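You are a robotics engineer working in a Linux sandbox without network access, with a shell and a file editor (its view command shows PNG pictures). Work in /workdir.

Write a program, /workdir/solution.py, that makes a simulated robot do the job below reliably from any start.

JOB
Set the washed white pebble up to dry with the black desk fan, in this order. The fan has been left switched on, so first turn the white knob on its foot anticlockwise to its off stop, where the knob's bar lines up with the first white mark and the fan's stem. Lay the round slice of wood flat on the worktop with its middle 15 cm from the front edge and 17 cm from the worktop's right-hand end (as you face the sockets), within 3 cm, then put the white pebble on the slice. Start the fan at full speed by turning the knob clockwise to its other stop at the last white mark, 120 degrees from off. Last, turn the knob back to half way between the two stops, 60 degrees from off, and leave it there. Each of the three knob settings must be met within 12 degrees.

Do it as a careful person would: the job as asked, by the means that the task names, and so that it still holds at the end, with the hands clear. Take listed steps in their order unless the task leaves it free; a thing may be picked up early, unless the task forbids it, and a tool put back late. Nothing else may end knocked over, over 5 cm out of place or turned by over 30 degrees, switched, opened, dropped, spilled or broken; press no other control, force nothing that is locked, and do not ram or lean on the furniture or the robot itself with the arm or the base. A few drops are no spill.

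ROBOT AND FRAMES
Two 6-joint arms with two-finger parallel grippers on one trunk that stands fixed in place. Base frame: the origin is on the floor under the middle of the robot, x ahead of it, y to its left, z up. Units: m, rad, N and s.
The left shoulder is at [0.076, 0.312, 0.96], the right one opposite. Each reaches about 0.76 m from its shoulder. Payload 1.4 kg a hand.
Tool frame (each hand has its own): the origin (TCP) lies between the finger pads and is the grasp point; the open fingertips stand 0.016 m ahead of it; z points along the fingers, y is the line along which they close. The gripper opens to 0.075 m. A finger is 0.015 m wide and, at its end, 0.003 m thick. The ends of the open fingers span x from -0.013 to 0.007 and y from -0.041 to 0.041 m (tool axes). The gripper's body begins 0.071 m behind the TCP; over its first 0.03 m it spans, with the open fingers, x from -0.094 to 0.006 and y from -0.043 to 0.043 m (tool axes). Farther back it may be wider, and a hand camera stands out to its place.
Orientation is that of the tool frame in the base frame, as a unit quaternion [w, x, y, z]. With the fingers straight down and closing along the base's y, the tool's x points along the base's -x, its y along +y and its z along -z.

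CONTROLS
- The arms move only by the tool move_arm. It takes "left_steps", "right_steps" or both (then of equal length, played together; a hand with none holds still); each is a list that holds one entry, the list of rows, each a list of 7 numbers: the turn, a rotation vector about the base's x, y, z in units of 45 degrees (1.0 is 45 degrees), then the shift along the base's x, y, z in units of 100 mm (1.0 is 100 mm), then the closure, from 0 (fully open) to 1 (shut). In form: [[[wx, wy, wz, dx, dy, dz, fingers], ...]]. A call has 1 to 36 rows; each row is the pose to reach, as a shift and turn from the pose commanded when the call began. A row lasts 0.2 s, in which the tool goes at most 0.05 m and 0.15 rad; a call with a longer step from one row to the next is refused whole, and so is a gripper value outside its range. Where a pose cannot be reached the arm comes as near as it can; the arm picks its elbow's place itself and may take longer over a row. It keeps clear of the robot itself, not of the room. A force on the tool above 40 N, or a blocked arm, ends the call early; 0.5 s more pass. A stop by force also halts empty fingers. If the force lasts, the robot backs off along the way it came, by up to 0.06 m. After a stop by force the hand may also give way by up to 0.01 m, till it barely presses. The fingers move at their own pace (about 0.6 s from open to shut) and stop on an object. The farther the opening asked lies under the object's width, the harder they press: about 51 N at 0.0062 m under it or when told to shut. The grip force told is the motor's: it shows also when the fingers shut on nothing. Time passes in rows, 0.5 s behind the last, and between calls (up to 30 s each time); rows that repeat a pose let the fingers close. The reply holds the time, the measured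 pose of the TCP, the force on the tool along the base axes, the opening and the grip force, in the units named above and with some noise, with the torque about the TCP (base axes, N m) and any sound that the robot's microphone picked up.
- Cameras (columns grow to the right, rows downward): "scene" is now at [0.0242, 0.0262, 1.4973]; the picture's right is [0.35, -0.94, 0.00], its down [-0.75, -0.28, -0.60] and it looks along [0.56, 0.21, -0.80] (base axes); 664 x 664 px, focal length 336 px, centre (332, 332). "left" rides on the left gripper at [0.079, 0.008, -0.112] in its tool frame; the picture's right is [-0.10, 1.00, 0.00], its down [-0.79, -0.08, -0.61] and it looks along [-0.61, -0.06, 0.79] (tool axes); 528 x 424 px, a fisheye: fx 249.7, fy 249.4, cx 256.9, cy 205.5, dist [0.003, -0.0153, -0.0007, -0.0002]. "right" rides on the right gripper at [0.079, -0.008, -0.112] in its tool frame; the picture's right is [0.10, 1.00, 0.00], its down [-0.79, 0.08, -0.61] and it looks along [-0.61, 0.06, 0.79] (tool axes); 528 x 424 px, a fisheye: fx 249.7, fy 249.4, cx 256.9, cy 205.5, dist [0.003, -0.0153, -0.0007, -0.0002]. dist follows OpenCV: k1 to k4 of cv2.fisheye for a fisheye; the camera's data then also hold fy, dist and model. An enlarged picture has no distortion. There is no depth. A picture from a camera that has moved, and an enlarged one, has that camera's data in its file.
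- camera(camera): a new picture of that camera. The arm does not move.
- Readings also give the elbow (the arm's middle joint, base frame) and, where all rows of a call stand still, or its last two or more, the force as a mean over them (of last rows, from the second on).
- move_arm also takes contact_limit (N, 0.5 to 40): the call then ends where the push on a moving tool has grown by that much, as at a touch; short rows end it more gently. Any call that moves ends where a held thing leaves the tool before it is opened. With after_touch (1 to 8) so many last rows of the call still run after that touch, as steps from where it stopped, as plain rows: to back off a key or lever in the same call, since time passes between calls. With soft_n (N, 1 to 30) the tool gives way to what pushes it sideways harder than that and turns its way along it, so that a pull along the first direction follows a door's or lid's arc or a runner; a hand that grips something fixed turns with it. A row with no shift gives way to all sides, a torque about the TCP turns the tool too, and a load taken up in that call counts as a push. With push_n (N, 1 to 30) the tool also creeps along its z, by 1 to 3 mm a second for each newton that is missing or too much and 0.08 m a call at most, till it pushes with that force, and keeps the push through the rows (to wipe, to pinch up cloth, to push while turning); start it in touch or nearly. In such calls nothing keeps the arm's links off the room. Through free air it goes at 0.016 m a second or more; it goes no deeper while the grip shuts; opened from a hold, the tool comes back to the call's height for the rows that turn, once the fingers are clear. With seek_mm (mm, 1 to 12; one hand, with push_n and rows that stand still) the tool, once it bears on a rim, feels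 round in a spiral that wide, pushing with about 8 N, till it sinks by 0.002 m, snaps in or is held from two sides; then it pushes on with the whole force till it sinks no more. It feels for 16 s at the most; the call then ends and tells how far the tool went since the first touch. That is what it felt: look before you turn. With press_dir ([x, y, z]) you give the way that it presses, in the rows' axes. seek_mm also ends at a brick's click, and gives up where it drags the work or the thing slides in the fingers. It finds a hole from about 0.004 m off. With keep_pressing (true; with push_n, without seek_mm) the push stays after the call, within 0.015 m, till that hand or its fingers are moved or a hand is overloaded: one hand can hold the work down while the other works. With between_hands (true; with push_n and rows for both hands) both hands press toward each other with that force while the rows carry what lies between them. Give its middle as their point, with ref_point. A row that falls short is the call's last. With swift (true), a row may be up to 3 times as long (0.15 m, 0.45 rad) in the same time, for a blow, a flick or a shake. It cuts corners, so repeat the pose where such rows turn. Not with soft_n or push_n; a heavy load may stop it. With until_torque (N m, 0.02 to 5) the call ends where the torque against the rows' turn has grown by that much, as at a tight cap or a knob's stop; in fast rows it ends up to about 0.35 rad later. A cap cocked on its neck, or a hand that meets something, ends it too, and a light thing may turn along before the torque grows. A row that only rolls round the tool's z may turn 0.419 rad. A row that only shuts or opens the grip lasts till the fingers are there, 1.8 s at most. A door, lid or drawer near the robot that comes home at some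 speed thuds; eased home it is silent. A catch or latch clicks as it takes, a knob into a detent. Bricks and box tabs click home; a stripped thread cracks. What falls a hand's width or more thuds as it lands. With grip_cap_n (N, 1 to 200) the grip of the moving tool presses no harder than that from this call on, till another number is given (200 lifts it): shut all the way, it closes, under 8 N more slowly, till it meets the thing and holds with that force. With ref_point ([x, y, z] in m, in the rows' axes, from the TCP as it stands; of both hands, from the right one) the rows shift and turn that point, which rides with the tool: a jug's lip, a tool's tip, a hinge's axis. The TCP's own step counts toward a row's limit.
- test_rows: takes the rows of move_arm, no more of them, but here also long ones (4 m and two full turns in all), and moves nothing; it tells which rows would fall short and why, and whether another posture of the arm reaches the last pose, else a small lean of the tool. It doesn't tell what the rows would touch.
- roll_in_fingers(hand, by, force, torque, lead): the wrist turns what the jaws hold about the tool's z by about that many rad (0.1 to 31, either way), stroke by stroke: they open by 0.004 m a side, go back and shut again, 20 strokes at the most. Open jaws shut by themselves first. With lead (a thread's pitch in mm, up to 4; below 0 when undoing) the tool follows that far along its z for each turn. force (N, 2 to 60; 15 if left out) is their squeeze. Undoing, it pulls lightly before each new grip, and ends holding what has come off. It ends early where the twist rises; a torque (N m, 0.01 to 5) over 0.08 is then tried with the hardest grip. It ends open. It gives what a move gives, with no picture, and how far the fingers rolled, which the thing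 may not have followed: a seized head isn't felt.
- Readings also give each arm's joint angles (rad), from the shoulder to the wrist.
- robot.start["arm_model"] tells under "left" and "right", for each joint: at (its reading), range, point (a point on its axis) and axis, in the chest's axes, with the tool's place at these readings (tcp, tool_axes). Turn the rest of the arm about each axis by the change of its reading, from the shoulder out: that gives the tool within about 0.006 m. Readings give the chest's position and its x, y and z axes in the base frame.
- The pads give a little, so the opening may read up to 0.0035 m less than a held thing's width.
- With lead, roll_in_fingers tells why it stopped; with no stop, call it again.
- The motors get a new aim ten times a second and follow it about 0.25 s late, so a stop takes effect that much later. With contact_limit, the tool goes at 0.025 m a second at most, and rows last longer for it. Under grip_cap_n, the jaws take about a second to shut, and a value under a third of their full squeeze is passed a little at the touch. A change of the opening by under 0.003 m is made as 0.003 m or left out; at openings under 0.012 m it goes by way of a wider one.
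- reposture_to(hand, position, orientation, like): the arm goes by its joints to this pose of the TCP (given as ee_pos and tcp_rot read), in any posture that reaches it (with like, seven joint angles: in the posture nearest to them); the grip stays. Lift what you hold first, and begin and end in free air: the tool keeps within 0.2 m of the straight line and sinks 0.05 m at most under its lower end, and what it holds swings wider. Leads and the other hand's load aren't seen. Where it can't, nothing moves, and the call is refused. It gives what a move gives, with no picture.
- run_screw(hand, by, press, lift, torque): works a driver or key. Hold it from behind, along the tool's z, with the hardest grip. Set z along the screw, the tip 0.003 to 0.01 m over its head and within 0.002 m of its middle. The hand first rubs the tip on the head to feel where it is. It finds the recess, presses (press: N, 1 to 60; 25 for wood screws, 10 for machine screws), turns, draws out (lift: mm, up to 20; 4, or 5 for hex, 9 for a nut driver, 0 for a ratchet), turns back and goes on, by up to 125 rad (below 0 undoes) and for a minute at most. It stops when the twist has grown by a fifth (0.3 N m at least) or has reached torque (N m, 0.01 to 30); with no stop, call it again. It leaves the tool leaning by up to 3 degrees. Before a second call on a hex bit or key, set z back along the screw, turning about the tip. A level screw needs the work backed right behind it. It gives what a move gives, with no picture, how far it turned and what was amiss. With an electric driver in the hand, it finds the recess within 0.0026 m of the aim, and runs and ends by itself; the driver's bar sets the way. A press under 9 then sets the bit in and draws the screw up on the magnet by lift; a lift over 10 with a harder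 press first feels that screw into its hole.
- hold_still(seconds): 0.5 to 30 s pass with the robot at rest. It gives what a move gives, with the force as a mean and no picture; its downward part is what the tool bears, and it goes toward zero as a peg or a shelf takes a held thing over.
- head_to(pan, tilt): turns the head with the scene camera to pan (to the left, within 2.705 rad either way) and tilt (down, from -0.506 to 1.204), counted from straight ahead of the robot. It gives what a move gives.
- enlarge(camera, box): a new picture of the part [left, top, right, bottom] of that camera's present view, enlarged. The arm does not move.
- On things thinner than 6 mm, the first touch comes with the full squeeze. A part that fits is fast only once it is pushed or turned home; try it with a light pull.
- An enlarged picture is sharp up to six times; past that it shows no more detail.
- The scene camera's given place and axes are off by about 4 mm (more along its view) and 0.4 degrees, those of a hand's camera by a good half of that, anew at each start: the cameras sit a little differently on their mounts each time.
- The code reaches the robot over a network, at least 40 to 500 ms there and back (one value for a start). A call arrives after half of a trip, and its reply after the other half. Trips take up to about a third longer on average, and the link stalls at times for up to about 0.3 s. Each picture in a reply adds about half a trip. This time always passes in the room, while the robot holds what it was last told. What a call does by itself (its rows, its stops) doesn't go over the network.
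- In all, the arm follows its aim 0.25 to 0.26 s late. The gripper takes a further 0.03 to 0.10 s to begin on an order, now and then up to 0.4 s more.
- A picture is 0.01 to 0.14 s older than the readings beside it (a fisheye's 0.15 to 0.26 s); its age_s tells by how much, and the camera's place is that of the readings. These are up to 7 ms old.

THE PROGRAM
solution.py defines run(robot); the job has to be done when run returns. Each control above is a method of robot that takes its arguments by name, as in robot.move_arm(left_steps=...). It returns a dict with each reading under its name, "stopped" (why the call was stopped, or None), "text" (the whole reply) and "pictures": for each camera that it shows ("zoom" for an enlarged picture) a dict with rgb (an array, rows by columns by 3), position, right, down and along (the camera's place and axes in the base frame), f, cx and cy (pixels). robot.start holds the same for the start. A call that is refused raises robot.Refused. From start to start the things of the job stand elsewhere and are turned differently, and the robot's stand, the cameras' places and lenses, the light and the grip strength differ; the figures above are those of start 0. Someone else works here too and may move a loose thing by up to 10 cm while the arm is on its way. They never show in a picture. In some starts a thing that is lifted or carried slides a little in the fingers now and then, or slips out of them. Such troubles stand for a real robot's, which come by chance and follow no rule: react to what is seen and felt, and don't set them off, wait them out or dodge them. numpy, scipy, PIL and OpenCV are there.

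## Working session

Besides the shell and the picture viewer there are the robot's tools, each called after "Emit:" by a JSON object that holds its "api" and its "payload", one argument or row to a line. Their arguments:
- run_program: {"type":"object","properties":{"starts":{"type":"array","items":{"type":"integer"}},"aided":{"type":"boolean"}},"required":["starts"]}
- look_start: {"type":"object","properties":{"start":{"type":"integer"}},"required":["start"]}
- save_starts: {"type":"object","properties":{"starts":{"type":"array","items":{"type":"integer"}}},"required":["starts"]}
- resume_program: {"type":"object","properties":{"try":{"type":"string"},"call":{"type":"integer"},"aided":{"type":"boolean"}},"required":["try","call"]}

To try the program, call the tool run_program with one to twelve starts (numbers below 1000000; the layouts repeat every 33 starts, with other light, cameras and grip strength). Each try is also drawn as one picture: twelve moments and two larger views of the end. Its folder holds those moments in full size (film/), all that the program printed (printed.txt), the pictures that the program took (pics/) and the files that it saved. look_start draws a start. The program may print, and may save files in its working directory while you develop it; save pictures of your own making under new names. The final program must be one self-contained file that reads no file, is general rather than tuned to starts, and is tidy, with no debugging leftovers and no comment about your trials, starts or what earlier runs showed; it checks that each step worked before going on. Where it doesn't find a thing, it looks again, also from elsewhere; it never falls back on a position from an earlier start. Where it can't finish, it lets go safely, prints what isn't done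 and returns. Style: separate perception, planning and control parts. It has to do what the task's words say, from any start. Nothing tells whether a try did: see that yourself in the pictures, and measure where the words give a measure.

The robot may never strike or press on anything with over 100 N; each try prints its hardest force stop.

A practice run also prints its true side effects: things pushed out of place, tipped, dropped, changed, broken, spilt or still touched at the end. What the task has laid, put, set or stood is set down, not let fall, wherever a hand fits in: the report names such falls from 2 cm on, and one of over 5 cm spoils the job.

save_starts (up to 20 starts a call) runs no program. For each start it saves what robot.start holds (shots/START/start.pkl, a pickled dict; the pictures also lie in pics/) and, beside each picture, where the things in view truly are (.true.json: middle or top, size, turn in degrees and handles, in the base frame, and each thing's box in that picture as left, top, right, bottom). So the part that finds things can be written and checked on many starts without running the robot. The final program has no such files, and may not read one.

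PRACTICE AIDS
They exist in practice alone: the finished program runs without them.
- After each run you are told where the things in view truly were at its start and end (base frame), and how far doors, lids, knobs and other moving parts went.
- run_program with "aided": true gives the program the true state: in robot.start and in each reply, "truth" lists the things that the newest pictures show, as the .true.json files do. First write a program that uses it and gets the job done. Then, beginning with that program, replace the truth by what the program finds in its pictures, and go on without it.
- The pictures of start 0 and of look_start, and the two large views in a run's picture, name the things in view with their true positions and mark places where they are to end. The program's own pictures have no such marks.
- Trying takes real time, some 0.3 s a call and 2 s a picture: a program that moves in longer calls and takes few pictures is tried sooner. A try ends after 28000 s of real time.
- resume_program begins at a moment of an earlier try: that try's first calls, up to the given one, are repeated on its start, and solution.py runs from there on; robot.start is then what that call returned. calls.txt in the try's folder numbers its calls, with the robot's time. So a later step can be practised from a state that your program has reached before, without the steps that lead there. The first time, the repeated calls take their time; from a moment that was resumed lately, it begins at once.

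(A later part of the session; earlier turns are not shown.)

View /workdir/view/a.jpg

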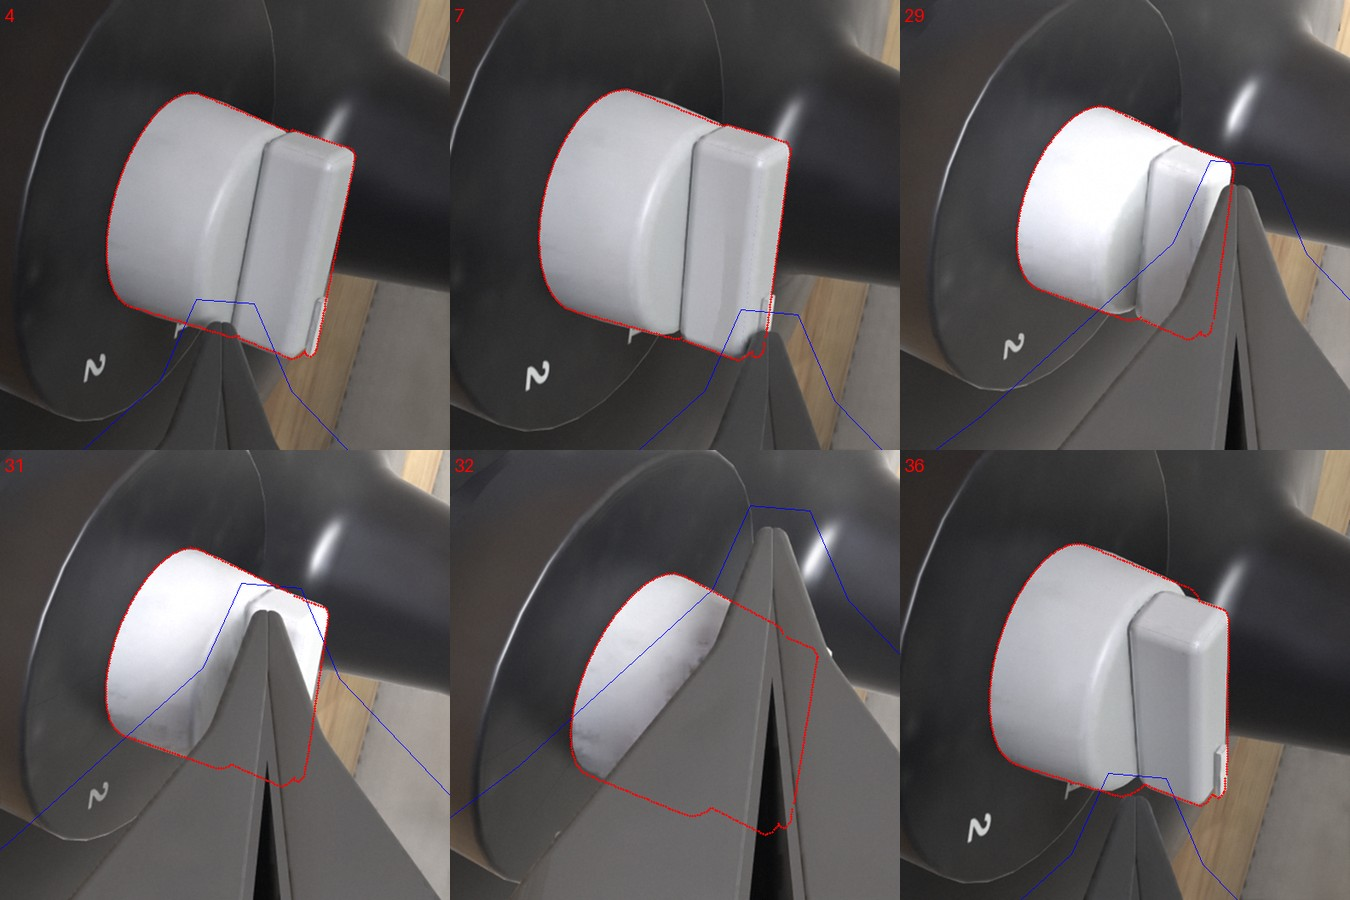

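```bash
cd /workdir && ls -la . src dev runs && cat src/00_head.py && cat src/20_knobsee.py
```

```text
.:
total 44
drwxr-xr-x  9 agent agent 4096 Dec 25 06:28 .
drwxr-xr-x 22 root  root  4096 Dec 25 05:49 ..
drwxr-xr-x  2 agent agent 4096 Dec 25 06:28 dev
drwxr-xr-x  2 agent agent 4096 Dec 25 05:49 pics
drwxr-xr-x 13 agent agent 4096 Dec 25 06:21 runs
drwxr-xr-x 35 agent agent 4096 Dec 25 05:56 shots
-rw-r--r--  1 agent agent 6090 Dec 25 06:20 solution.py
drwxr-xr-x  2 agent agent 4096 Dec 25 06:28 src
drwxr-xr-x  3 agent agent 4096 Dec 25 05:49 start0
drwxr-xr-x  2 agent agent 4096 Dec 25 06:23 view

dev:
total 68
drwxr-xr-x 2 agent agent 4096 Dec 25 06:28 .
drwxr-xr-x 9 agent agent 4096 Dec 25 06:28 ..
-rw-r--r-- 1 agent agent 1750 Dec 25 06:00 e1.py
-rw-r--r-- 1 agent agent 1132 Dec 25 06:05 e2.py
-rw-r--r-- 1 agent agent 6017 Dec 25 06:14 e3.py
-rw-r--r-- 1 agent agent 1347 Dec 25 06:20 e4.py
-rw-r--r-- 1 agent agent 1366 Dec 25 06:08 fitdim.py
-rw-r--r-- 1 agent agent 2718 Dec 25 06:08 knob0.py
-rw-r--r-- 1 agent agent 4743 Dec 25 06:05 lib0.py
-rw-r--r-- 1 agent agent  869 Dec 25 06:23 plotid.py
-rw-r--r-- 1 agent agent 1509 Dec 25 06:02 prof.py
-rw-r--r-- 1 agent agent  688 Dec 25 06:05 reach.py
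-rw-r--r-- 1 agent agent  789 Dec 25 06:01 sheet.py
-rw-r--r-- 1 agent agent  873 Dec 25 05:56 summ.py
-rw-r--r-- 1 agent agent 1244 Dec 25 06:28 tknob.py

runs:
total 52
drwxr-xr-x 13 agent agent 4096 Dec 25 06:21 .
drwxr-xr-x  9 agent agent 4096 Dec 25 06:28 ..
drwxr-xr-x  4 agent agent 4096 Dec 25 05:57 003_start0
drwxr-xr-x  4 agent agent 4096 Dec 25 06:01 004_start0
drwxr-xr-x  4 agent agent 4096 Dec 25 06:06 005_start0
drwxr-xr-x  4 agent agent 4096 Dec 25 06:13 006_start0
drwxr-xr-x  4 agent agent 4096 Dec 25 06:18 007_start0
drwxr-xr-x  4 agent agent 4096 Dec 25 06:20 008_start0
drwxr-xr-x  4 agent agent 4096 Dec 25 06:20 008_start33
drwxr-xr-x  4 agent agent 4096 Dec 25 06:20 008_start66
drwxr-xr-x  4 agent agent 4096 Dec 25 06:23 009_start0
drwxr-xr-x  4 agent agent 4096 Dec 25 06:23 009_start33
drwxr-xr-x  4 agent agent 4096 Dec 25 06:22 009_start66

src:
total 24
drwxr-xr-x 2 agent agent 4096 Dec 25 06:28 .
drwxr-xr-x 9 agent agent 4096 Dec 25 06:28 ..
-rw-r--r-- 1 agent agent 4551 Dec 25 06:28 00_head.py
-rw-r--r-- 1 agent agent 7269 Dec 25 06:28 20_knobsee.py
"""Set a washed pebble up to dry before a desk fan.

The knob sits too close under the fan's cage for a pinch, so a shut fingertip
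walks its bar round, watched by the hand camera.  The slice is wider than the
jaws and is slid under a fingertip; the pebble is picked up and set down on it.

Parts: geometry, perception (pictures in, places out), planning (places in,
poses out), control (the only part that talks to the robot) and the job.
"""
from dataclasses import dataclass

import cv2
import numpy as np
from scipy import ndimage
from scipy.optimize import least_squares
from scipy.spatial.transform import Rotation

MM = 0.001
DEG = np.pi / 180
UP = np.array([0.0, 0.0, 1.0])

# What the job asks for.  Knob angles count clockwise from off.
KNOB_OFF, KNOB_HALF, KNOB_FULL = 0.0, 60 * DEG, 120 * DEG
FROM_FRONT_EDGE, FROM_RIGHT_END = 0.15, 0.17

# Sizes of the things.
WORKTOP_Z = 0.91
KNOB_Z = WORKTOP_Z + 36 * MM
DRUM_RADII, DRUM_HEIGHT = (15.9 * MM, 14.65 * MM), 16.1 * MM
BAR_HALF_LENGTH, BAR_HALF_WIDTH, BAR_TOP = 14.9 * MM, 4.0 * MM, 25.7 * MM
SLICE_RADIUS, SLICE_HEIGHT = 50 * MM, 12 * MM
PEBBLE_RADIUS, PEBBLE_HEIGHT = 26 * MM, 33 * MM

# The corners of a shut fingertip in the tool frame, the camera's side first.
TIP_CORNERS = np.array([[5.0, 0, 16], [-7.0, 0, 16]]) * MM


class Failure(Exception):
    """A step of the job could not be done."""


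# ------------------------------------------------------------------ geometry

def turn(vector):
    """Rotation matrix of a rotation vector."""
    return cv2.Rodrigues(np.asarray(vector, float))[0]


def turn_between(first, second):
    """Rotation vector, in the base frame, from one orientation to another."""
    return Rotation.from_matrix(second @ first.T).as_rotvec()


def level(heading):
    """Horizontal unit vector."""
    return np.array([np.cos(heading), np.sin(heading), 0.0])


def heading_of(vector):
    return float(np.arctan2(vector[1], vector[0]))


def flat(vector):
    return np.asarray(vector) * [1, 1, 0]


def tool_axes(heading, pitch, roll=0.0):
    """Fingers raised by pitch from straight down towards heading, then rolled."""
    return turn(UP * heading) @ turn([0, -pitch, 0]) @ np.diag([-1.0, 1, -1]) @ turn(UP * roll)


class View:
    """A picture with its camera.  Pixel centres lie at halves."""

    def __init__(self, picture):
        self.rgb = picture["rgb"]
        self.position = np.array(picture["position"], float)
        self.axes = np.array([picture[k] for k in ("right", "down", "along")], float).T
        self.focal = np.array([picture["f"], picture.get("fy", picture["f"])])
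        self.centre = np.array([picture["cx"], picture["cy"]])
        self.dist = picture["dist"] if picture.get("model") == "fisheye" else None
        self.size = np.array(self.rgb.shape[1::-1])

    def project(self, points):
        local = (np.asarray(points) - self.position) @ self.axes
        if self.dist is None:
            return self.centre + self.focal * local[..., :2] / np.maximum(local[..., 2:], 1e-6)
        radius = np.linalg.norm(local[..., :2], axis=-1, keepdims=True) + 1e-12
        angle = np.arctan2(radius, local[..., 2:])
        bent = angle * np.polyval([*self.dist[::-1], 1.0], angle ** 2)
        return self.centre + self.focal * bent * local[..., :2] / radius

    def rays(self, pixels):
        """Unit rays through pixels of a picture without distortion."""
        local = (np.asarray(pixels, float) - self.centre) / self.focal
        rays = np.concatenate([local, np.ones_like(local[..., :1])], -1) @ self.axes.T
        return rays / np.linalg.norm(rays, axis=-1, keepdims=True)

    def on_level(self, pixels, z):
        rays = self.rays(pixels)
        return self.position + rays * (z - self.position[2]) / rays[..., 2:]

    def scale_at(self, point):
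        """Pixels per metre at a point."""
        return self.focal[0] / ((point - self.position) @ self.axes[:, 2])


def sample(image, pixels):
    """Values of a one-channel image between its pixels."""
    where = [pixels[..., 1] - 0.5, pixels[..., 0] - 0.5]
    return ndimage.map_coordinates(image, where, order=1, mode="nearest")


def hull_of(points):
    return points[cv2.convexHull(points.astype(np.float32), returnPoints=False).ravel()]


def outside_by(hull, points):
    """How far points lie outside a convex polygon; negative inside."""
    edges = np.roll(hull, -1, 0) - hull
    normals = edges[:, ::-1] * [1, -1] / (np.linalg.norm(edges, axis=1, keepdims=True) + 1e-12)
    return (points @ normals.T - (hull * normals).sum(1)).max(1)


@dataclass
class Knob:
    """The knob's foot, its bar's clockwise turn from the base's x, and its lean."""
    foot: np.ndarray
    angle: float
    lean: np.ndarray
    support: float = 0.0

    def vector(self):
        return np.r_[self.foot, self.angle, self.lean]


def rounded_box(x_range, half_width, z_range, radius):
    points = []
    for x, inward in zip(x_range, (1, -1)):
        for side in (1, -1):
            for dx, dy, dz in ((0, 1, 1), (0.3, 0.3, 1), (1, 0, 1), (1, 1, 0)):
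                corner = [x + inward * dx * radius, side * (half_width - dy * radius)]
                points += [corner + [z_range[0]], corner + [z_range[1] - dz * radius]]
    return np.array(points)


class KnobFinder:
    """Fits the outline of drum, bar and pointer to an enlarged picture."""

    RING = np.array([level(a) for a in np.linspace(0, 2 * np.pi, 40, endpoint=False)])
    DRUM = np.vstack([RING * DRUM_RADII[0], RING * DRUM_RADII[1] + UP * DRUM_HEIGHT])
    BAR = rounded_box((-BAR_HALF_LENGTH, BAR_HALF_LENGTH), BAR_HALF_WIDTH,
                      (DRUM_HEIGHT, BAR_TOP), 0.8 * MM)
    POINTER = rounded_box((7.5 * MM, 15.0 * MM), 0.9 * MM, (BAR_TOP, 26.6 * MM), 0.1 * MM)

    def __init__(self, view, hidden=None):
        """hidden: a polygon of pixels that the fingers cover."""
        self.view = view
        self.grey = cv2.GaussianBlur(view.rgb.min(2).astype(np.float32), (0, 0), 1.2) ** 0.7
        self.free = np.zeros(self.grey.shape, np.float32)
        self.free[4:-4, 4:-4] = 1
        if hidden is not None:
            cv2.fillPoly(self.free, [np.round(hidden).astype(np.int32)], 0)

    def hulls(self, state):
        lean = turn([state[4], state[5], 0])
        spin = lean @ turn(-UP * state[3])
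        parts = (self.DRUM @ lean.T, self.BAR @ spin.T, self.POINTER @ spin.T)
        return [hull_of(self.view.project(part + state[:3])) for part in parts]

    def outline(self, state):
        """Points along the model's outline, with their outward normals."""
        hulls, points, normals = self.hulls(state), [], []
        for hull in hulls:
            loop = np.vstack([hull, hull[:1]])
            length = np.r_[0, np.cumsum(np.linalg.norm(np.diff(loop, axis=0), axis=1))]
            steps = np.arange(0, length[-1], 3.0)
            along = np.column_stack([np.interp(steps, length, loop[:, k]) for k in (0, 1)])
            tangent = np.roll(along, -1, 0) - np.roll(along, 1, 0)
            bare = np.all([outside_by(h, along) > 0.5 for h in hulls if h is not hull], 0)
            points.append(along[bare])
            normals.append((tangent[:, ::-1] * [1, -1] / np.hypot(*tangent.T)[:, None])[bare])
        return np.vstack(points), np.vstack(normals)

    def edges(self, state, reach):
        """The light-to-dark edges near the outline, and how many were looked for."""
        points, normals = self.outline(state)
        seen = sample(self.free, points) > 0.99
        points, normals = points[seen], normals[seen]
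        if len(points) < 30:
            return points[:0], len(points)
        steps = np.arange(-reach, reach + 0.1, 0.5)
        fall = -np.gradient(sample(self.grey, points[:, None] + normals[:, None] * steps[:, None]), axis=1)
        peak = np.clip(fall.argmax(1), 1, len(steps) - 2)
        before, top, after = (fall[np.arange(len(points)), peak + k] for k in (-1, 0, 1))
        offset = steps[peak] + 0.25 * (before - after) / np.minimum(before - 2 * top + after, -1e-6)
        clear = (top > 0.15 * np.percentile(top, 75)) & (top >= before) & (top >= after)
        return (points + normals * offset[:, None])[clear], len(points)

    def candidates(self, guess, reach, angles, depths):
        """States near the guess whose outlines lie best on light-to-dark edges."""
        scale = self.view.scale_at(guess[:3])
        soft = cv2.GaussianBlur(self.grey, (0, 0), 0.4 * MM * scale)
        slope_y, slope_x = np.gradient(soft)
        strong = 0.4 * np.percentile(np.hypot(slope_x, slope_y), 99)
        span = np.arange(-reach, reach + 1e-6, 0.6 * MM) * scale
        shifts = np.stack(np.meshgrid(span, span), -1).reshape(-1, 2)
        sight = guess[:3] - self.view.position
        found = []
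        for angle in angles:
            for depth in depths:
                state = np.r_[self.view.position + sight * depth, angle, guess[4:]]
                points, normals = (a[::2] for a in self.outline(state))
                cols, rows = np.clip(points + shifts[:, None], 0, self.view.size - 1).astype(int).T
                fall = -(slope_x[rows, cols] * normals[:, :1] + slope_y[rows, cols] * normals[:, 1:])
                free = self.free[rows, cols]
                score = (np.clip(fall / strong, 0, 1) * free).sum(0) / (free.sum(0) + 10)
                state[:3] += self.view.axes[:, :2] @ shifts[score.argmax()] * depth / scale
                found.append((score.max(), state))
        return [state for _, state in sorted(found, key=lambda entry: -entry[0])[:3]]

    def refine(self, state, prior, spread):
        """Least squares on the edges, held to the prior; gives a state and its support."""
        tolerance = max(0.15 * MM * self.view.scale_at(state[:3]), 0.5)

        def misfit(state, points):
            return np.min([outside_by(hull, points) for hull in self.hulls(state)], 0) / tolerance

        def residuals(state, points):
            errors = misfit(state, points)
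            return np.r_[0.35 * np.sign(errors) * np.sqrt(np.log1p(errors ** 2)), (state - prior) / spread]

        for reach in (6, 4, 3):
            points, sought = self.edges(state, reach)
            if len(points) < 25:
                return state, 0.0
            state = least_squares(residuals, state, args=(points,), max_nfev=12,
                                  x_scale=[MM] * 3 + [3 * DEG] * 3).x
        return state, float(np.sum(np.abs(misfit(state, points)) < 2) / (sought + 5))

    def find(self, guess, reach, place_spread, lean_spread, angles=None, depths=(1.0,)):
        """The knob within reach of the guess, as seen across the line of sight."""
        prior = guess.vector()
        spread = np.r_[place_spread, 10.0, lean_spread, lean_spread]
        angles = np.arange(-10, 135, 7) * DEG if angles is None else angles
        fits = [self.refine(state, prior, spread) for state in self.candidates(prior, reach, angles, depths)]
        state, support = max(fits, key=lambda fit: fit[1])
        return Knob(state[:3], float(state[3]), state[4:], support)


def find_fingertip(view, expected):
    """The ray to the apex of a dark finger before a light ground, or None."""
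    grey = cv2.GaussianBlur(view.rgb.max(2).astype(np.float32), (0, 0), 1.0)
    scale = view.scale_at(expected)
    rows, cols = np.indices(grey.shape) + 0.5
    u, v = view.project(expected)
    near = np.hypot(cols - u, rows - v) < 14 * MM * scale
    dark, light = np.percentile(grey[near], [2, 70])
    finger = near & (grey < (dark + light) / 2)
    if light < 1.25 * dark or not 0.02 < finger.sum() / near.sum() < 0.35:
        return None
    labels, _ = ndimage.label(finger)
    finger = labels == np.bincount(labels[finger]).argmax()
    top = rows[finger].min()
    return view.rays([cols[finger & (rows < top + 0.7 * MM * scale)].mean(), top - 0.5])
```

```bash
cd /workdir && cat dev/lib0.py && cat dev/e3.py && cat dev/e4.py && cat dev/sheet.py
```

```text
import numpy as np, pickle, cv2
from scipy.spatial.transform import Rotation as Rot
np.set_printoptions(precision=4,suppress=True,linewidth=200)
def q2R(q): return Rot.from_quat([q[1],q[2],q[3],q[0]]).as_matrix()
def toolR(az,pitch,roll=0):
    "az: heading of the fingers; pitch: from straight down; roll about tool z (degrees)"
    R0=np.diag([-1.,1,-1])
    return Rot.from_euler('z',az,degrees=True).as_matrix()@Rot.from_euler('y',-pitch,degrees=True).as_matrix()@R0@Rot.from_euler('z',roll,degrees=True).as_matrix()
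def proj(p,X):
    d=np.asarray(X)-p['position']
    x,y,z=d@p['right'],d@p['down'],d@p['along']
    if p.get('model')=='fisheye':
        r=np.hypot(x,y); t=np.arctan2(r,z); k=p['dist']
        td=t*(1+k[0]*t**2+k[1]*t**4+k[2]*t**6+k[3]*t**8)
        return np.stack([p['cx']+p['f']*td*x/r,p['cy']+p['fy']*td*y/r],-1)
    return np.stack([p['cx']+p['f']*x/z, p['cy']+p['f']*y/z],-1)
def ray(p,uv):
    uv=np.asarray(uv,float)
    x=(uv[...,0]-p['cx'])/p['f']; y=(uv[...,1]-p['cy'])/p.get('fy',p['f'])
    z=np.ones_like(x)
    if p.get('model')=='fisheye':
        td=np.hypot(x,y); t=td.copy(); k=p['dist']
        for _ in range(10): t=td/(1+k[0]*t**2+k[1]*t**4+k[2]*t**6+k[3]*t**8)
        x,y,z=x/td*np.sin(t),y/td*np.sin(t),np.cos(t)
    d=x[...,None]*p['right']+y[...,None]*p['down']+z[...,None]*p['along']
    return d/np.linalg.norm(d,axis=-1,keepdims=True)
def onz(p,uv,z):
    d=ray(p,uv); return p['position']+d*((z-p['position'][2])/d[...,2:3])
class Arm:
    def __init__(s,robot,side):
        s.robot=robot; s.side=side; s.r=robot.start; s.cp=s.pos.copy(); s.cR=s.R.copy(); s.g=0.; s.log=[]; s.K=Kin(robot.start,side)
    pos=property(lambda s:np.array(s.r[s.side+'_ee_pos']))
    R=property(lambda s:q2R(s.r[s.side+'_tcp_rot']))
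    def play(s,poses,**kw):
        rows=[[*(Rot.from_matrix(R@s.cR.T).as_rotvec()/(np.pi/4)),*((p-s.cp)*10),g] for p,R,g in poses]
        rows=[[float(v) for v in r] for r in rows]
        r=s.robot.move_arm(**{s.side+'_steps':[rows]},**kw)
        s.r=r; s.cp,s.cR,s.g=np.array(poses[-1][0]),poses[-1][1],poses[-1][2]
        s.q=np.array(r[s.side+'_joint angles'])[s.K.idx]; qm=s.K.ik(s.pos,s.R,s.q); qc=s.K.ik(s.cp,s.cR,s.q)
        dq=None if qm is None or qc is None else ((qm-qc)*1000).round(1)
        print('mv',s.side[0],s.pos,'err',((s.pos-s.cp)*1000).round(1),'dq',dq,'F',r[s.side+'_contact_force'],'gap',r[s.side+'_finger_gap'],r[s.side+'_grip_force'],r['stopped'],[t['now'] for t in r.get('truth',[]) if 'dial' in t['name']])
        extra=[l for l in r['text'].split('\n') if not l.startswith(('left_','right_','clock','chest','head')) and 'joints allow' not in l]
        if extra: print('   ',extra)
        return r
    def go(s,p=None,R=None,g=None,step=0.03,rstep=0.12,hold=1,**kw):
        p=s.cp if p is None else np.array(p,float); R=s.cR if R is None else R; g=s.g if g is None else g
        w=Rot.from_matrix(R@s.cR.T).as_rotvec()
        n=max(1,int(np.ceil(max(np.linalg.norm(p-s.cp)/step,np.linalg.norm(w)/rstep))))
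        poses=[(s.cp+(p-s.cp)*k/n,Rot.from_rotvec(w*k/n).as_matrix()@s.cR,g) for k in range(1,n+1)]+[(p,R,g)]*hold
        for i in range(0,len(poses),36): r=s.play(poses[i:i+36],**kw)
        return r
SHOTS={}
def keep(name,r):
    SHOTS[name]=r
    with open('shots.pkl','wb') as f: pickle.dump(SHOTS,f)
    return r
def zoom(robot,p,X,h,cam='scene'):
    u,v=proj(p,X); H,W=p['rgb'].shape[:2]
    hy=h*H/W
    u=np.clip(u,h,W-h); v=np.clip(v,hy,H-hy)
    return robot.enlarge(camera=cam,box=[int(u-h),int(v-hy),int(u+h),int(v+hy)])
class Kin:
    def __init__(s,start,side):
        m=start['arm_model'][side]; s.idx=[i for i in range(7) if np.linalg.norm(m['axis'][i])>0.5]
        o=np.array(start['chest position'])
        s.at=np.array(m['at'])[s.idx]; s.rng=np.array(m['range'])[s.idx]
        s.pt=np.array(m['point'])[s.idx]+o; s.ax=np.array(m['axis'])[s.idx]; s.ax/=np.linalg.norm(s.ax,axis=1,keepdims=True)
        s.tcp=np.array(m['tcp'])+o; s.R0=Rot.from_matrix(np.array(m['tool_axes']).T).as_matrix()
    def fk(s,q):
        R=np.eye(3); t=np.zeros(3); pts=[]; axs=[]
        for p,a,d in zip(s.pt,s.ax,q-s.at):
            pts.append(R@p+t); axs.append(R@a)
            Q=cv2.Rodrigues(a*d)[0]; t=t+R@(p-Q@p); R=R@Q
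        P=R@s.tcp+t; pts=np.array(pts); axs=np.array(axs)
        return P,R@s.R0,np.vstack([np.cross(axs,P-pts).T,axs.T]),pts
    def ik(s,P,R,q):
        q=np.array(q,float)
        for _ in range(60):
            p,r,J,_=s.fk(q); e=np.r_[P-p,0.2*cv2.Rodrigues(R@r.T)[0].ravel()]
            if np.linalg.norm(e)<1e-5: return q
            J[3:]*=0.2
            d=J.T@np.linalg.solve(J@J.T+1e-5*np.eye(6),e); q=q+d*min(1,0.3/np.abs(d).max())
            q[2]=max(q[2],0.3)
        return None
DIM=np.array([15.9,14.65,16.1,14.9,4.0,25.7,0.8])/1000
def knob_edges(p,x,reach,avoid=None):
    g=cv2.GaussianBlur(p['rgb'].min(2).astype(np.float32),(0,0),1.2)**0.7
    polys=knob_polys(p,x); C=[];N=[]
    for i,q in enumerate(polys):
        h=q[cv2.convexHull(q.astype(np.float32),returnPoints=False).ravel()]; h=np.vstack([h,h[:1]])
        L=np.r_[0,np.cumsum(np.linalg.norm(np.diff(h,axis=0),axis=1))]; s=np.arange(0,L[-1],3.)
        c=np.c_[np.interp(s,L,h[:,0]),np.interp(s,L,h[:,1])]; t=np.roll(c,-1,0)-np.roll(c,1,0)
        n=np.c_[t[:,1],-t[:,0]]/np.linalg.norm(t,axis=1,keepdims=True)
        ok=hull_dist(polys[1-i],c)>1; C.append(c[ok]); N.append(n[ok])
    C,N=np.vstack(C),np.vstack(N)
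    s=np.arange(-reach,reach+.01,.5); P=C[:,None]+N[:,None]*s[None,:,None]-.5
    prof=ndi.map_coordinates(g,[P[...,1],P[...,0]],order=1,mode='nearest')
    d=-np.gradient(prof,axis=1); k=np.clip(d.argmax(1),1,len(s)-2); i=np.arange(len(C))
    a,b,c=d[i,k-1],d[i,k],d[i,k+1]
    pos=s[k]+.25*(a-c)/np.minimum(a-2*b+c,-1e-6)
    ok=(b>0.2*np.percentile(b,75))&(b>=a)&(b>=c)
    return (C+N*pos[:,None])[ok]
def fit_knob(p,G,th=None,tilt=3):
    pts,sc=knob_outline(p,G)
    x=np.r_[G,0,0,0]
    c=p['position']+ray(p,(pts.max(0)+pts.min(0))/2)*np.linalg.norm(G+[0,0,0.012]-p['position']); x[:3]=c-[0,0,0.012]
    def ls(x,pts,f,w): return least_squares(lambda x:np.r_[knob_res(p,x,pts)/sc,x[4:]*w],x,loss='cauchy',f_scale=f,x_scale=[1e-3]*3+[.05]*3,max_nfev=25)
    c=[]
    for t in ([th] if th is not None else np.radians([0,40,80,120])):
        x[3]=t; c.append(ls(ls(x,pts,1.5,30).x,pts,0.3,max(tilt,10)))
    x=min(c,key=lambda r:r.cost).x
    for reach in (6,3):
        pts=knob_edges(p,x,reach); x=ls(x,pts,0.15,tilt).x
    return x,pts,np.mean(np.abs(knob_res(p,x,pts)/sc)<0.25)
DEAD=np.array([3.5,15,9,10,7,5])/1000
def fine(A,P,R,n=1,tol=0.0006,rows=2,kappa=0.7):
    for it in range(n):
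        if it and np.linalg.norm(A.pos-P)<tol: break
        qm=A.K.ik(A.pos,A.R,A.q); qc=A.K.ik(A.cp,A.cR,A.q); qt=A.K.ik(P,R,A.q)
        d=qt-qm; want=np.where(np.abs(d)>np.array([.5,.7,1,2,2,4])/1000,np.sign(d),np.clip(A.s,-.7,.7))
        pre=DEAD*(want-A.s)*kappa
        k=max(rows,int(np.ceil(np.linalg.norm(P-A.pos)/0.004)))
        A.play([(*A.K.fk(qc+pre+d*(j+1)/k)[:2],A.g) for j in range(k)])
        m=A.K.ik(A.pos,A.R,A.q)-qm
        s=np.clip(A.s+(pre+d-m)/DEAD,-1,1)
        A.s=np.where(np.abs(m)>np.array([1,1.5,2,3,3,3])/1000,np.sign(m),s)
        print('     fine',(d*1000).round(1),'moved',(m*1000).round(1),'left',((P-A.pos)*1000).round(1))
TIP=np.array([[5,0,16],[-7,0,16]])/1000
def contact(K,th,sense,R,gap,off,h):
    u=-sense*np.array([np.cos(th),-np.sin(th),0]); n=np.array([np.sin(th),np.cos(th),0])
    T=(TIP+off)@R.T; a=T@u; b=T@n; i=np.argmin(a); o=1-i; d=b[o]-b[i]
    if d>0: a0=0.011+0.010*np.clip(1-d/0.009,0,1)-a[o]
    else: a0=0.009+0.002*np.clip(-d/0.009,0,1)-a[i]
    t=np.linspace(0,1,25); aa=a[0]+(a[1]-a[0])*t+a0; bb=b[0]+(b[1]-b[0])*t
    b0=-0.004-0.0015-gap-bb[aa<=0.0145].max()
    return K+u*a0+n*b0+[0,0,h-T[:,2].mean()]
def find_tip(p,X):
    g=cv2.GaussianBlur(p['rgb'].max(2).astype(np.float32),(0,0),1.0); u,v=proj(p,X); sc=p['f']/np.linalg.norm(X-p['position'])/1000
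    yy,xx=np.mgrid[:g.shape[0],:g.shape[1]]; near=np.hypot(xx-u,yy-v)<14*sc
    m=near&(g<np.mean(np.percentile(g[near],[3,70]))); n,lab=cv2.connectedComponents(m.astype(np.uint8)); b=np.argmax(np.bincount(lab[m]))
    ys,xs=np.nonzero(lab==b); top=ys.min(); return np.array([xs[ys<top+0.7*sc].mean()+.5,top])
def run(robot):
    A=Arm(robot,'right'); A.s=np.zeros(6)
    T={t['name']:t for t in robot.start['truth']}
    K=np.array(T['desk fan speed dial']['pivot'])
    robot.head_to(pan=0,tilt=0.8)
    p=keep('scene',robot.camera(camera='scene'))['pictures']['scene']
    A.go(A.cp+[0,0,0.09],g=0)
    A.go(A.cp+[0.03,0,0.10],toolR(0,30,0))
    R=toolR(12,60,90)
    A.go([0.45,-0.36,1.12],toolR(-25,65,0))
    h=robot.camera(camera='right')['pictures']['right']
    tips=[]
    for sy in (-1,1):
        X=A.pos+A.R@[0.005,sy*0.039,0.016]; z=keep(f'tip{sy}',zoom(robot,h,X,44,'right'))['pictures']['zoom']; tips.append(A.R.T@ray(z,find_tip(z,X)))
    A.go(g=1,hold=4)
    X=A.pos+A.R@[0.005,0,0.016]; z=keep('tip0',zoom(robot,h,X,44,'right'))['pictures']['zoom']; d0=A.R.T@ray(z,find_tip(z,X)); c=A.R.T@(z['position']-A.pos)
    k=np.linalg.lstsq(np.stack([-tips[0],tips[1]],1),[0,0.078,0],rcond=None)[0]; mid=(k[0]*tips[0]+k[1]*tips[1])/2
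    print('tip open',c+mid,'shut',c+d0*(mid@d0))
    off=c+d0*(mid@d0)-TIP[0]
    assert np.linalg.norm(off)<0.01
    A.go([K[0]-0.15,K[1]-0.05,1.06],R)
    A.go(K+[-0.05,-0.02,0.04]-R[:,2]*0.016)
    th=np.radians(85); N=[0]
    def look():
        nonlocal K,th
        hp=dict(h); hp.update(position=A.pos+A.R@c,**{k:A.R@R0.T@h[k] for k in ('right','down','along')})
        z=zoom(robot,hp,K+[0,0,0.012],50,'right'); N[0]+=1; z['arm']=A.r; keep(f'k{N[0]}',z)
        x,pts,q=fit_knob(z['pictures']['zoom'],K,th); K,th=x[:3],x[3]
        assert -0.5<th<2.6
        print('  LOOK',N[0],K,np.degrees(x[3:]).round(1),round(q,2),'tip',((A.pos+A.R@(TIP.mean(0)+off)-K)*1000).round(1),'true',[t['now'] for t in z['truth'] if 'dial' in t['name']],'F',A.r['right_contact_force'],'cmd-pos',((A.cp-A.pos)*1000).round(0))
    R0=toolR(12,25,0); h=robot.camera(camera='right')['pictures']['right']; R0=A.R
    look()
    for sense,goal in ((-1,0),(1,120),(-1,60)):
        goal=np.radians(goal)
        for hh in (0.034,0.034,0.0215):
            fine(A,contact(K,th,sense,R,0.004,off,hh),R,3); look()
        print('  PUSH',sense)
        for i in range(22):
            if sense*(goal-th)<np.radians(2): break
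            fine(A,contact(K,th+sense*min(np.radians(14),sense*(goal-th)+0.04),sense,R,0,off,0.0215),R,1); look()
        print('  BACK')
        fine(A,contact(K,th,sense,R,0.004,off,0.0215),R,3); look()
        fine(A,contact(K,th,sense,R,0.005,off,0.036),R,2); look()
    A.go(A.cp+[-0.08,-0.04,0.03])
    keep('end',zoom(robot,p,K,40))
import io,contextlib
def run(robot):
    A=Arm(robot,'right')
    D=[]
    with contextlib.redirect_stdout(io.StringIO()):
        A.go(A.cp+[0,0,0.09],g=1)
        A.go(A.cp+[0.03,0,0.10],toolR(0,30,0))
        R=toolR(12,60,90)
        A.go([0.50,-0.1,1.07],R)
        A.go([0.60,-0.45,1.02],toolR(-20,60,90))
        A.go([0.68,-0.50,0.98])
        q0=A.K.ik(A.cp,A.cR,A.q); q=q0.copy()
        def mv(tag,path):
            nonlocal q
            A.play([(*A.K.fk(x)[:2],1) for x in path]); q=path[-1]
            D.append((tag,q-q0,A.K.ik(A.pos,A.R,A.q)-q0,A.q-q0,A.r['right_contact_force']))
        u=np.array([1,3,-3,3,2,2])/1000
        for sgn,n in ((1,12),(-1,22),(1,20)):
            for i in range(n): mv('step',[q+sgn*u])
        rng=np.random.default_rng(0)
        for i in range(16):
            d=rng.uniform(-1,1,6)*np.array([15,45,45,45,30,30])/1000-(q-q0)*0.5
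            n=(1,3,8,16)[i%4]
            mv(f'ramp{n}',[q+d*(k+1)/n for k in range(n)])
        amp=np.array([4,18,-12,13,8,8])/1000
        for i in range(16):
            t=q+rng.uniform(-1,1,6)*np.array([6,12,12,12,8,8])/1000
            if i%2: seq=[1,1,-.85,-.85,.7,.7,-.55,-.55,.4,.4,0]
            else: seq=[1.5,-1.4,1.3,-1.2,1.1,-1,.9,-.8,.7,-.6,.5,0]
            mv(f'dither{i%2}',[t+amp*a for a in seq])
    pickle.dump(D,open('id.pkl','wb')); print(q0)
import sys,pickle
from PIL import Image,ImageDraw
def sheet(imgs,out,cols=3,size=None):
    w=size or max(i.shape[1] for _,i in imgs); h=max(int(i.shape[0]*w/i.shape[1]) if size else i.shape[0] for _,i in imgs)
    rows=(len(imgs)+cols-1)//cols
    im=Image.new('RGB',(cols*w,rows*h))
    for j,(n,i) in enumerate(imgs):
        a=Image.fromarray(i)
        if size: a=a.resize((w,int(i.shape[0]*w/i.shape[1])),Image.LANCZOS)
        ImageDraw.Draw(a).text((4,4),str(n),fill=(255,0,0),font_size=18)
        im.paste(a,(w*(j%cols),h*(j//cols)))
    im.save(out,quality=90)
if __name__=='__main__':
    S=pickle.load(open(sys.argv[1]+'/shots.pkl','rb'))
    names=sys.argv[2:] or list(S)
    sheet([(n,list(S[n]['pictures'].values())[0]['rgb']) for n in names],'view/a.jpg',cols=3,size=560)
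```

View /workdir/start0/pics/000_scene.png

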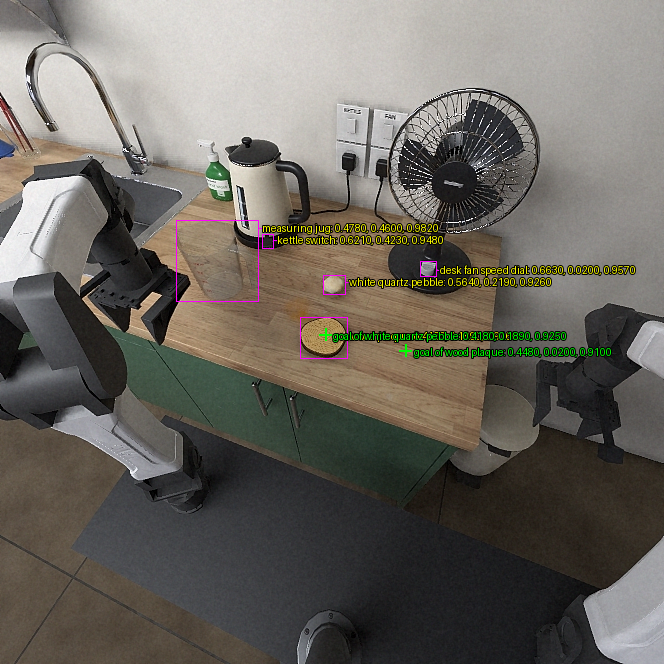

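```bash
cd /workdir && cat shots/0/pics/000_scene.true.json | head -c 4000; echo; ls view runs/007_start0 runs/003_start0 runs/004_start0; cat dev/e1.py; cat dev/summ.py
```

```text
{"time_s": 0.0, "things": [{"name": "desk fan speed dial", "centre": [0.663, 0.02, 0.957], "handles": [[0.663, 0.02, 0.956]], "moves": "turns", "axis": [0.0, 0.0, -1.0], "pivot": [0.663, 0.02, 0.946], "now": 85.0, "shut_open": [0.0, 120.0], "box": [420, 261, 436, 276]}, {"name": "wood plaque", "centre": [0.418, 0.189, 0.916], "size": [0.1, 0.1, 0.012], "yaw": 130.0, "tilt": 0, "foot_top_z": [0.91, 0.922], "box": [300, 317, 347, 358]}, {"name": "spot before the fan", "top": [0.448, 0.02, 0.91], "size": [0.2, 0.2], "yaw": 0.0}, {"name": "white quartz pebble", "centre": [0.564, 0.219, 0.926], "size": [0.053, 0.051, 0.033], "yaw": 96.0, "tilt": 0, "foot_top_z": [0.91, 0.943], "box": [323, 275, 345, 294]}, {"name": "measuring jug", "centre": [0.478, 0.46, 0.982], "size": [0.173, 0.12, 0.145], "yaw": -90.0, "tilt": 0, "foot_top_z": [0.91, 1.055], "handles": [[0.478, 0.38, 0.99]], "box": [176, 220, 258, 301]}, {"name": "kettle switch", "centre": [0.621, 0.423, 0.948], "handles": [[0.617, 0.42, 0.952]], "moves": "turns", "axis": [0.5, -0.87, 0.0], "pivot": [0.655, 0.442, 0.948], "now": 0.0, "shut_open": [0.0, 14.0], "box": [262, 234, 273, 248]}]}
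runs/003_start0:
calls.txt
film
film.png
pics
printed.txt
solution.py

runs/004_start0:
calls.txt
film
film.png
pics
printed.txt
shots.pkl
solution.py

runs/007_start0:
calls.txt
film
film.png
pics
printed.txt
shots.pkl
solution.py

view:
a.jpg
a.png
sheet0.jpg
sheet1.jpg
sheet2.jpg
sheet3.jpg
def run(robot):
    A=Arm(robot,'right')
    robot.head_to(pan=-0.2,tilt=0.8)
    p=keep('scene',robot.camera(camera='scene'))['pictures']['scene']
    A.go([0.397,-0.30,1.02])
    A.go([0.40,-0.2,1.10],toolR(15,50,0))
    P=np.array([0.42,-0.15,1.15])
    view=P-p['position']; view/=np.linalg.norm(view)
    # tool y along the line of sight
    for name,z in (('side',np.array([0.8,0.3,0.5])),):
        y=view; z=z-y*(z@y); z/=np.linalg.norm(z)
        R=np.stack([np.cross(y,z),y,z],1)
        A.go(P+[0.04,0,0.03],R)
        keep(name,zoom(robot,p,A.pos+A.R@[0,0,-0.09],130))
        A.go(g=1,hold=5)
        keep(name+'_shut',zoom(robot,p,A.pos+A.R@[0,0,-0.09],130))
        keep(name+'_shut_tip',zoom(robot,p,A.pos+A.R@[0,0,-0.02],50))
        keep(name+'_hand',robot.camera(camera='right'))
        A.go(g=0,hold=3)
    x=view; z=np.array([0.8,0.3,0.5]); z=z-x*(z@x); z/=np.linalg.norm(z)
    A.go(P+[0.04,0,0.03],np.stack([x,np.cross(z,x),z],1))
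    keep('top',zoom(robot,p,A.pos+A.R@[0,0,-0.09],130))
    keep('top_hand',robot.camera(camera='right'))
    A.go(g=1,hold=5)
    keep('top_shut',zoom(robot,p,A.pos+A.R@[0,0,-0.09],130))
    A.go(g=0,hold=3)
    A.go([0.56,-0.12,1.02],toolR(25,60,0))
    keep('pre',zoom(robot,p,A.pos+A.R@[0,0,-0.03],110))
    keep('pre_hand',robot.camera(camera='right'))
    for d in ([0.005,0,0],[0.005,0,0],[-0.005,0,0],[-0.005,0,0],[0,0.005,0],[0,0.005,0],[0,-0.005,0],[0,-0.005,0],[0,0,0.005],[0,0,0.005],[0,0,-0.005],[0,0,-0.005],[0,0,-0.005]):
        A.go(A.cp+d)
    A.go([0.60,-0.24,1.08],toolR(40,80,0))
    keep('fan_hand',robot.camera(camera='right'))
    A.go([0.62,-0.24,1.08],toolR(40,80,-90))
    keep('fan_hand2',robot.camera(camera='right'))
    keep('scene2',robot.camera(camera='scene'))
import pickle,json,numpy as np
from PIL import Image, ImageDraw
for i in range(33):
    s=pickle.load(open(f'shots/{i}/start.pkl','rb'))
    t=json.load(open(f'shots/{i}/pics/000_scene.true.json'))['things']
    print('==',i,'L',s['left_ee_pos'],'R',s['right_ee_pos'],s['head pan, tilt'],'chest',s['chest position'], s['pictures']['scene']['f'])
    for o in t:
        print('   ',o['name'],o.get('centre',o.get('top')),o.get('size',''),o.get('yaw',''),o.get('now',''),o.get('tilt',''))
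for k in range(0,33,9):
    im=Image.new('RGB',(3*664,3*664))
    for j in range(9):
        if k+j>32: break
        s=pickle.load(open(f'shots/{k+j}/start.pkl','rb'))
        a=Image.fromarray(s['pictures']['scene']['rgb']); ImageDraw.Draw(a).text((5,5),str(k+j),fill=(255,0,0),font_size=30)
        im.paste(a,(664*(j%3),664*(j//3)))
    im.save(f'view/sheet{k//9}.jpg',quality=90)
```

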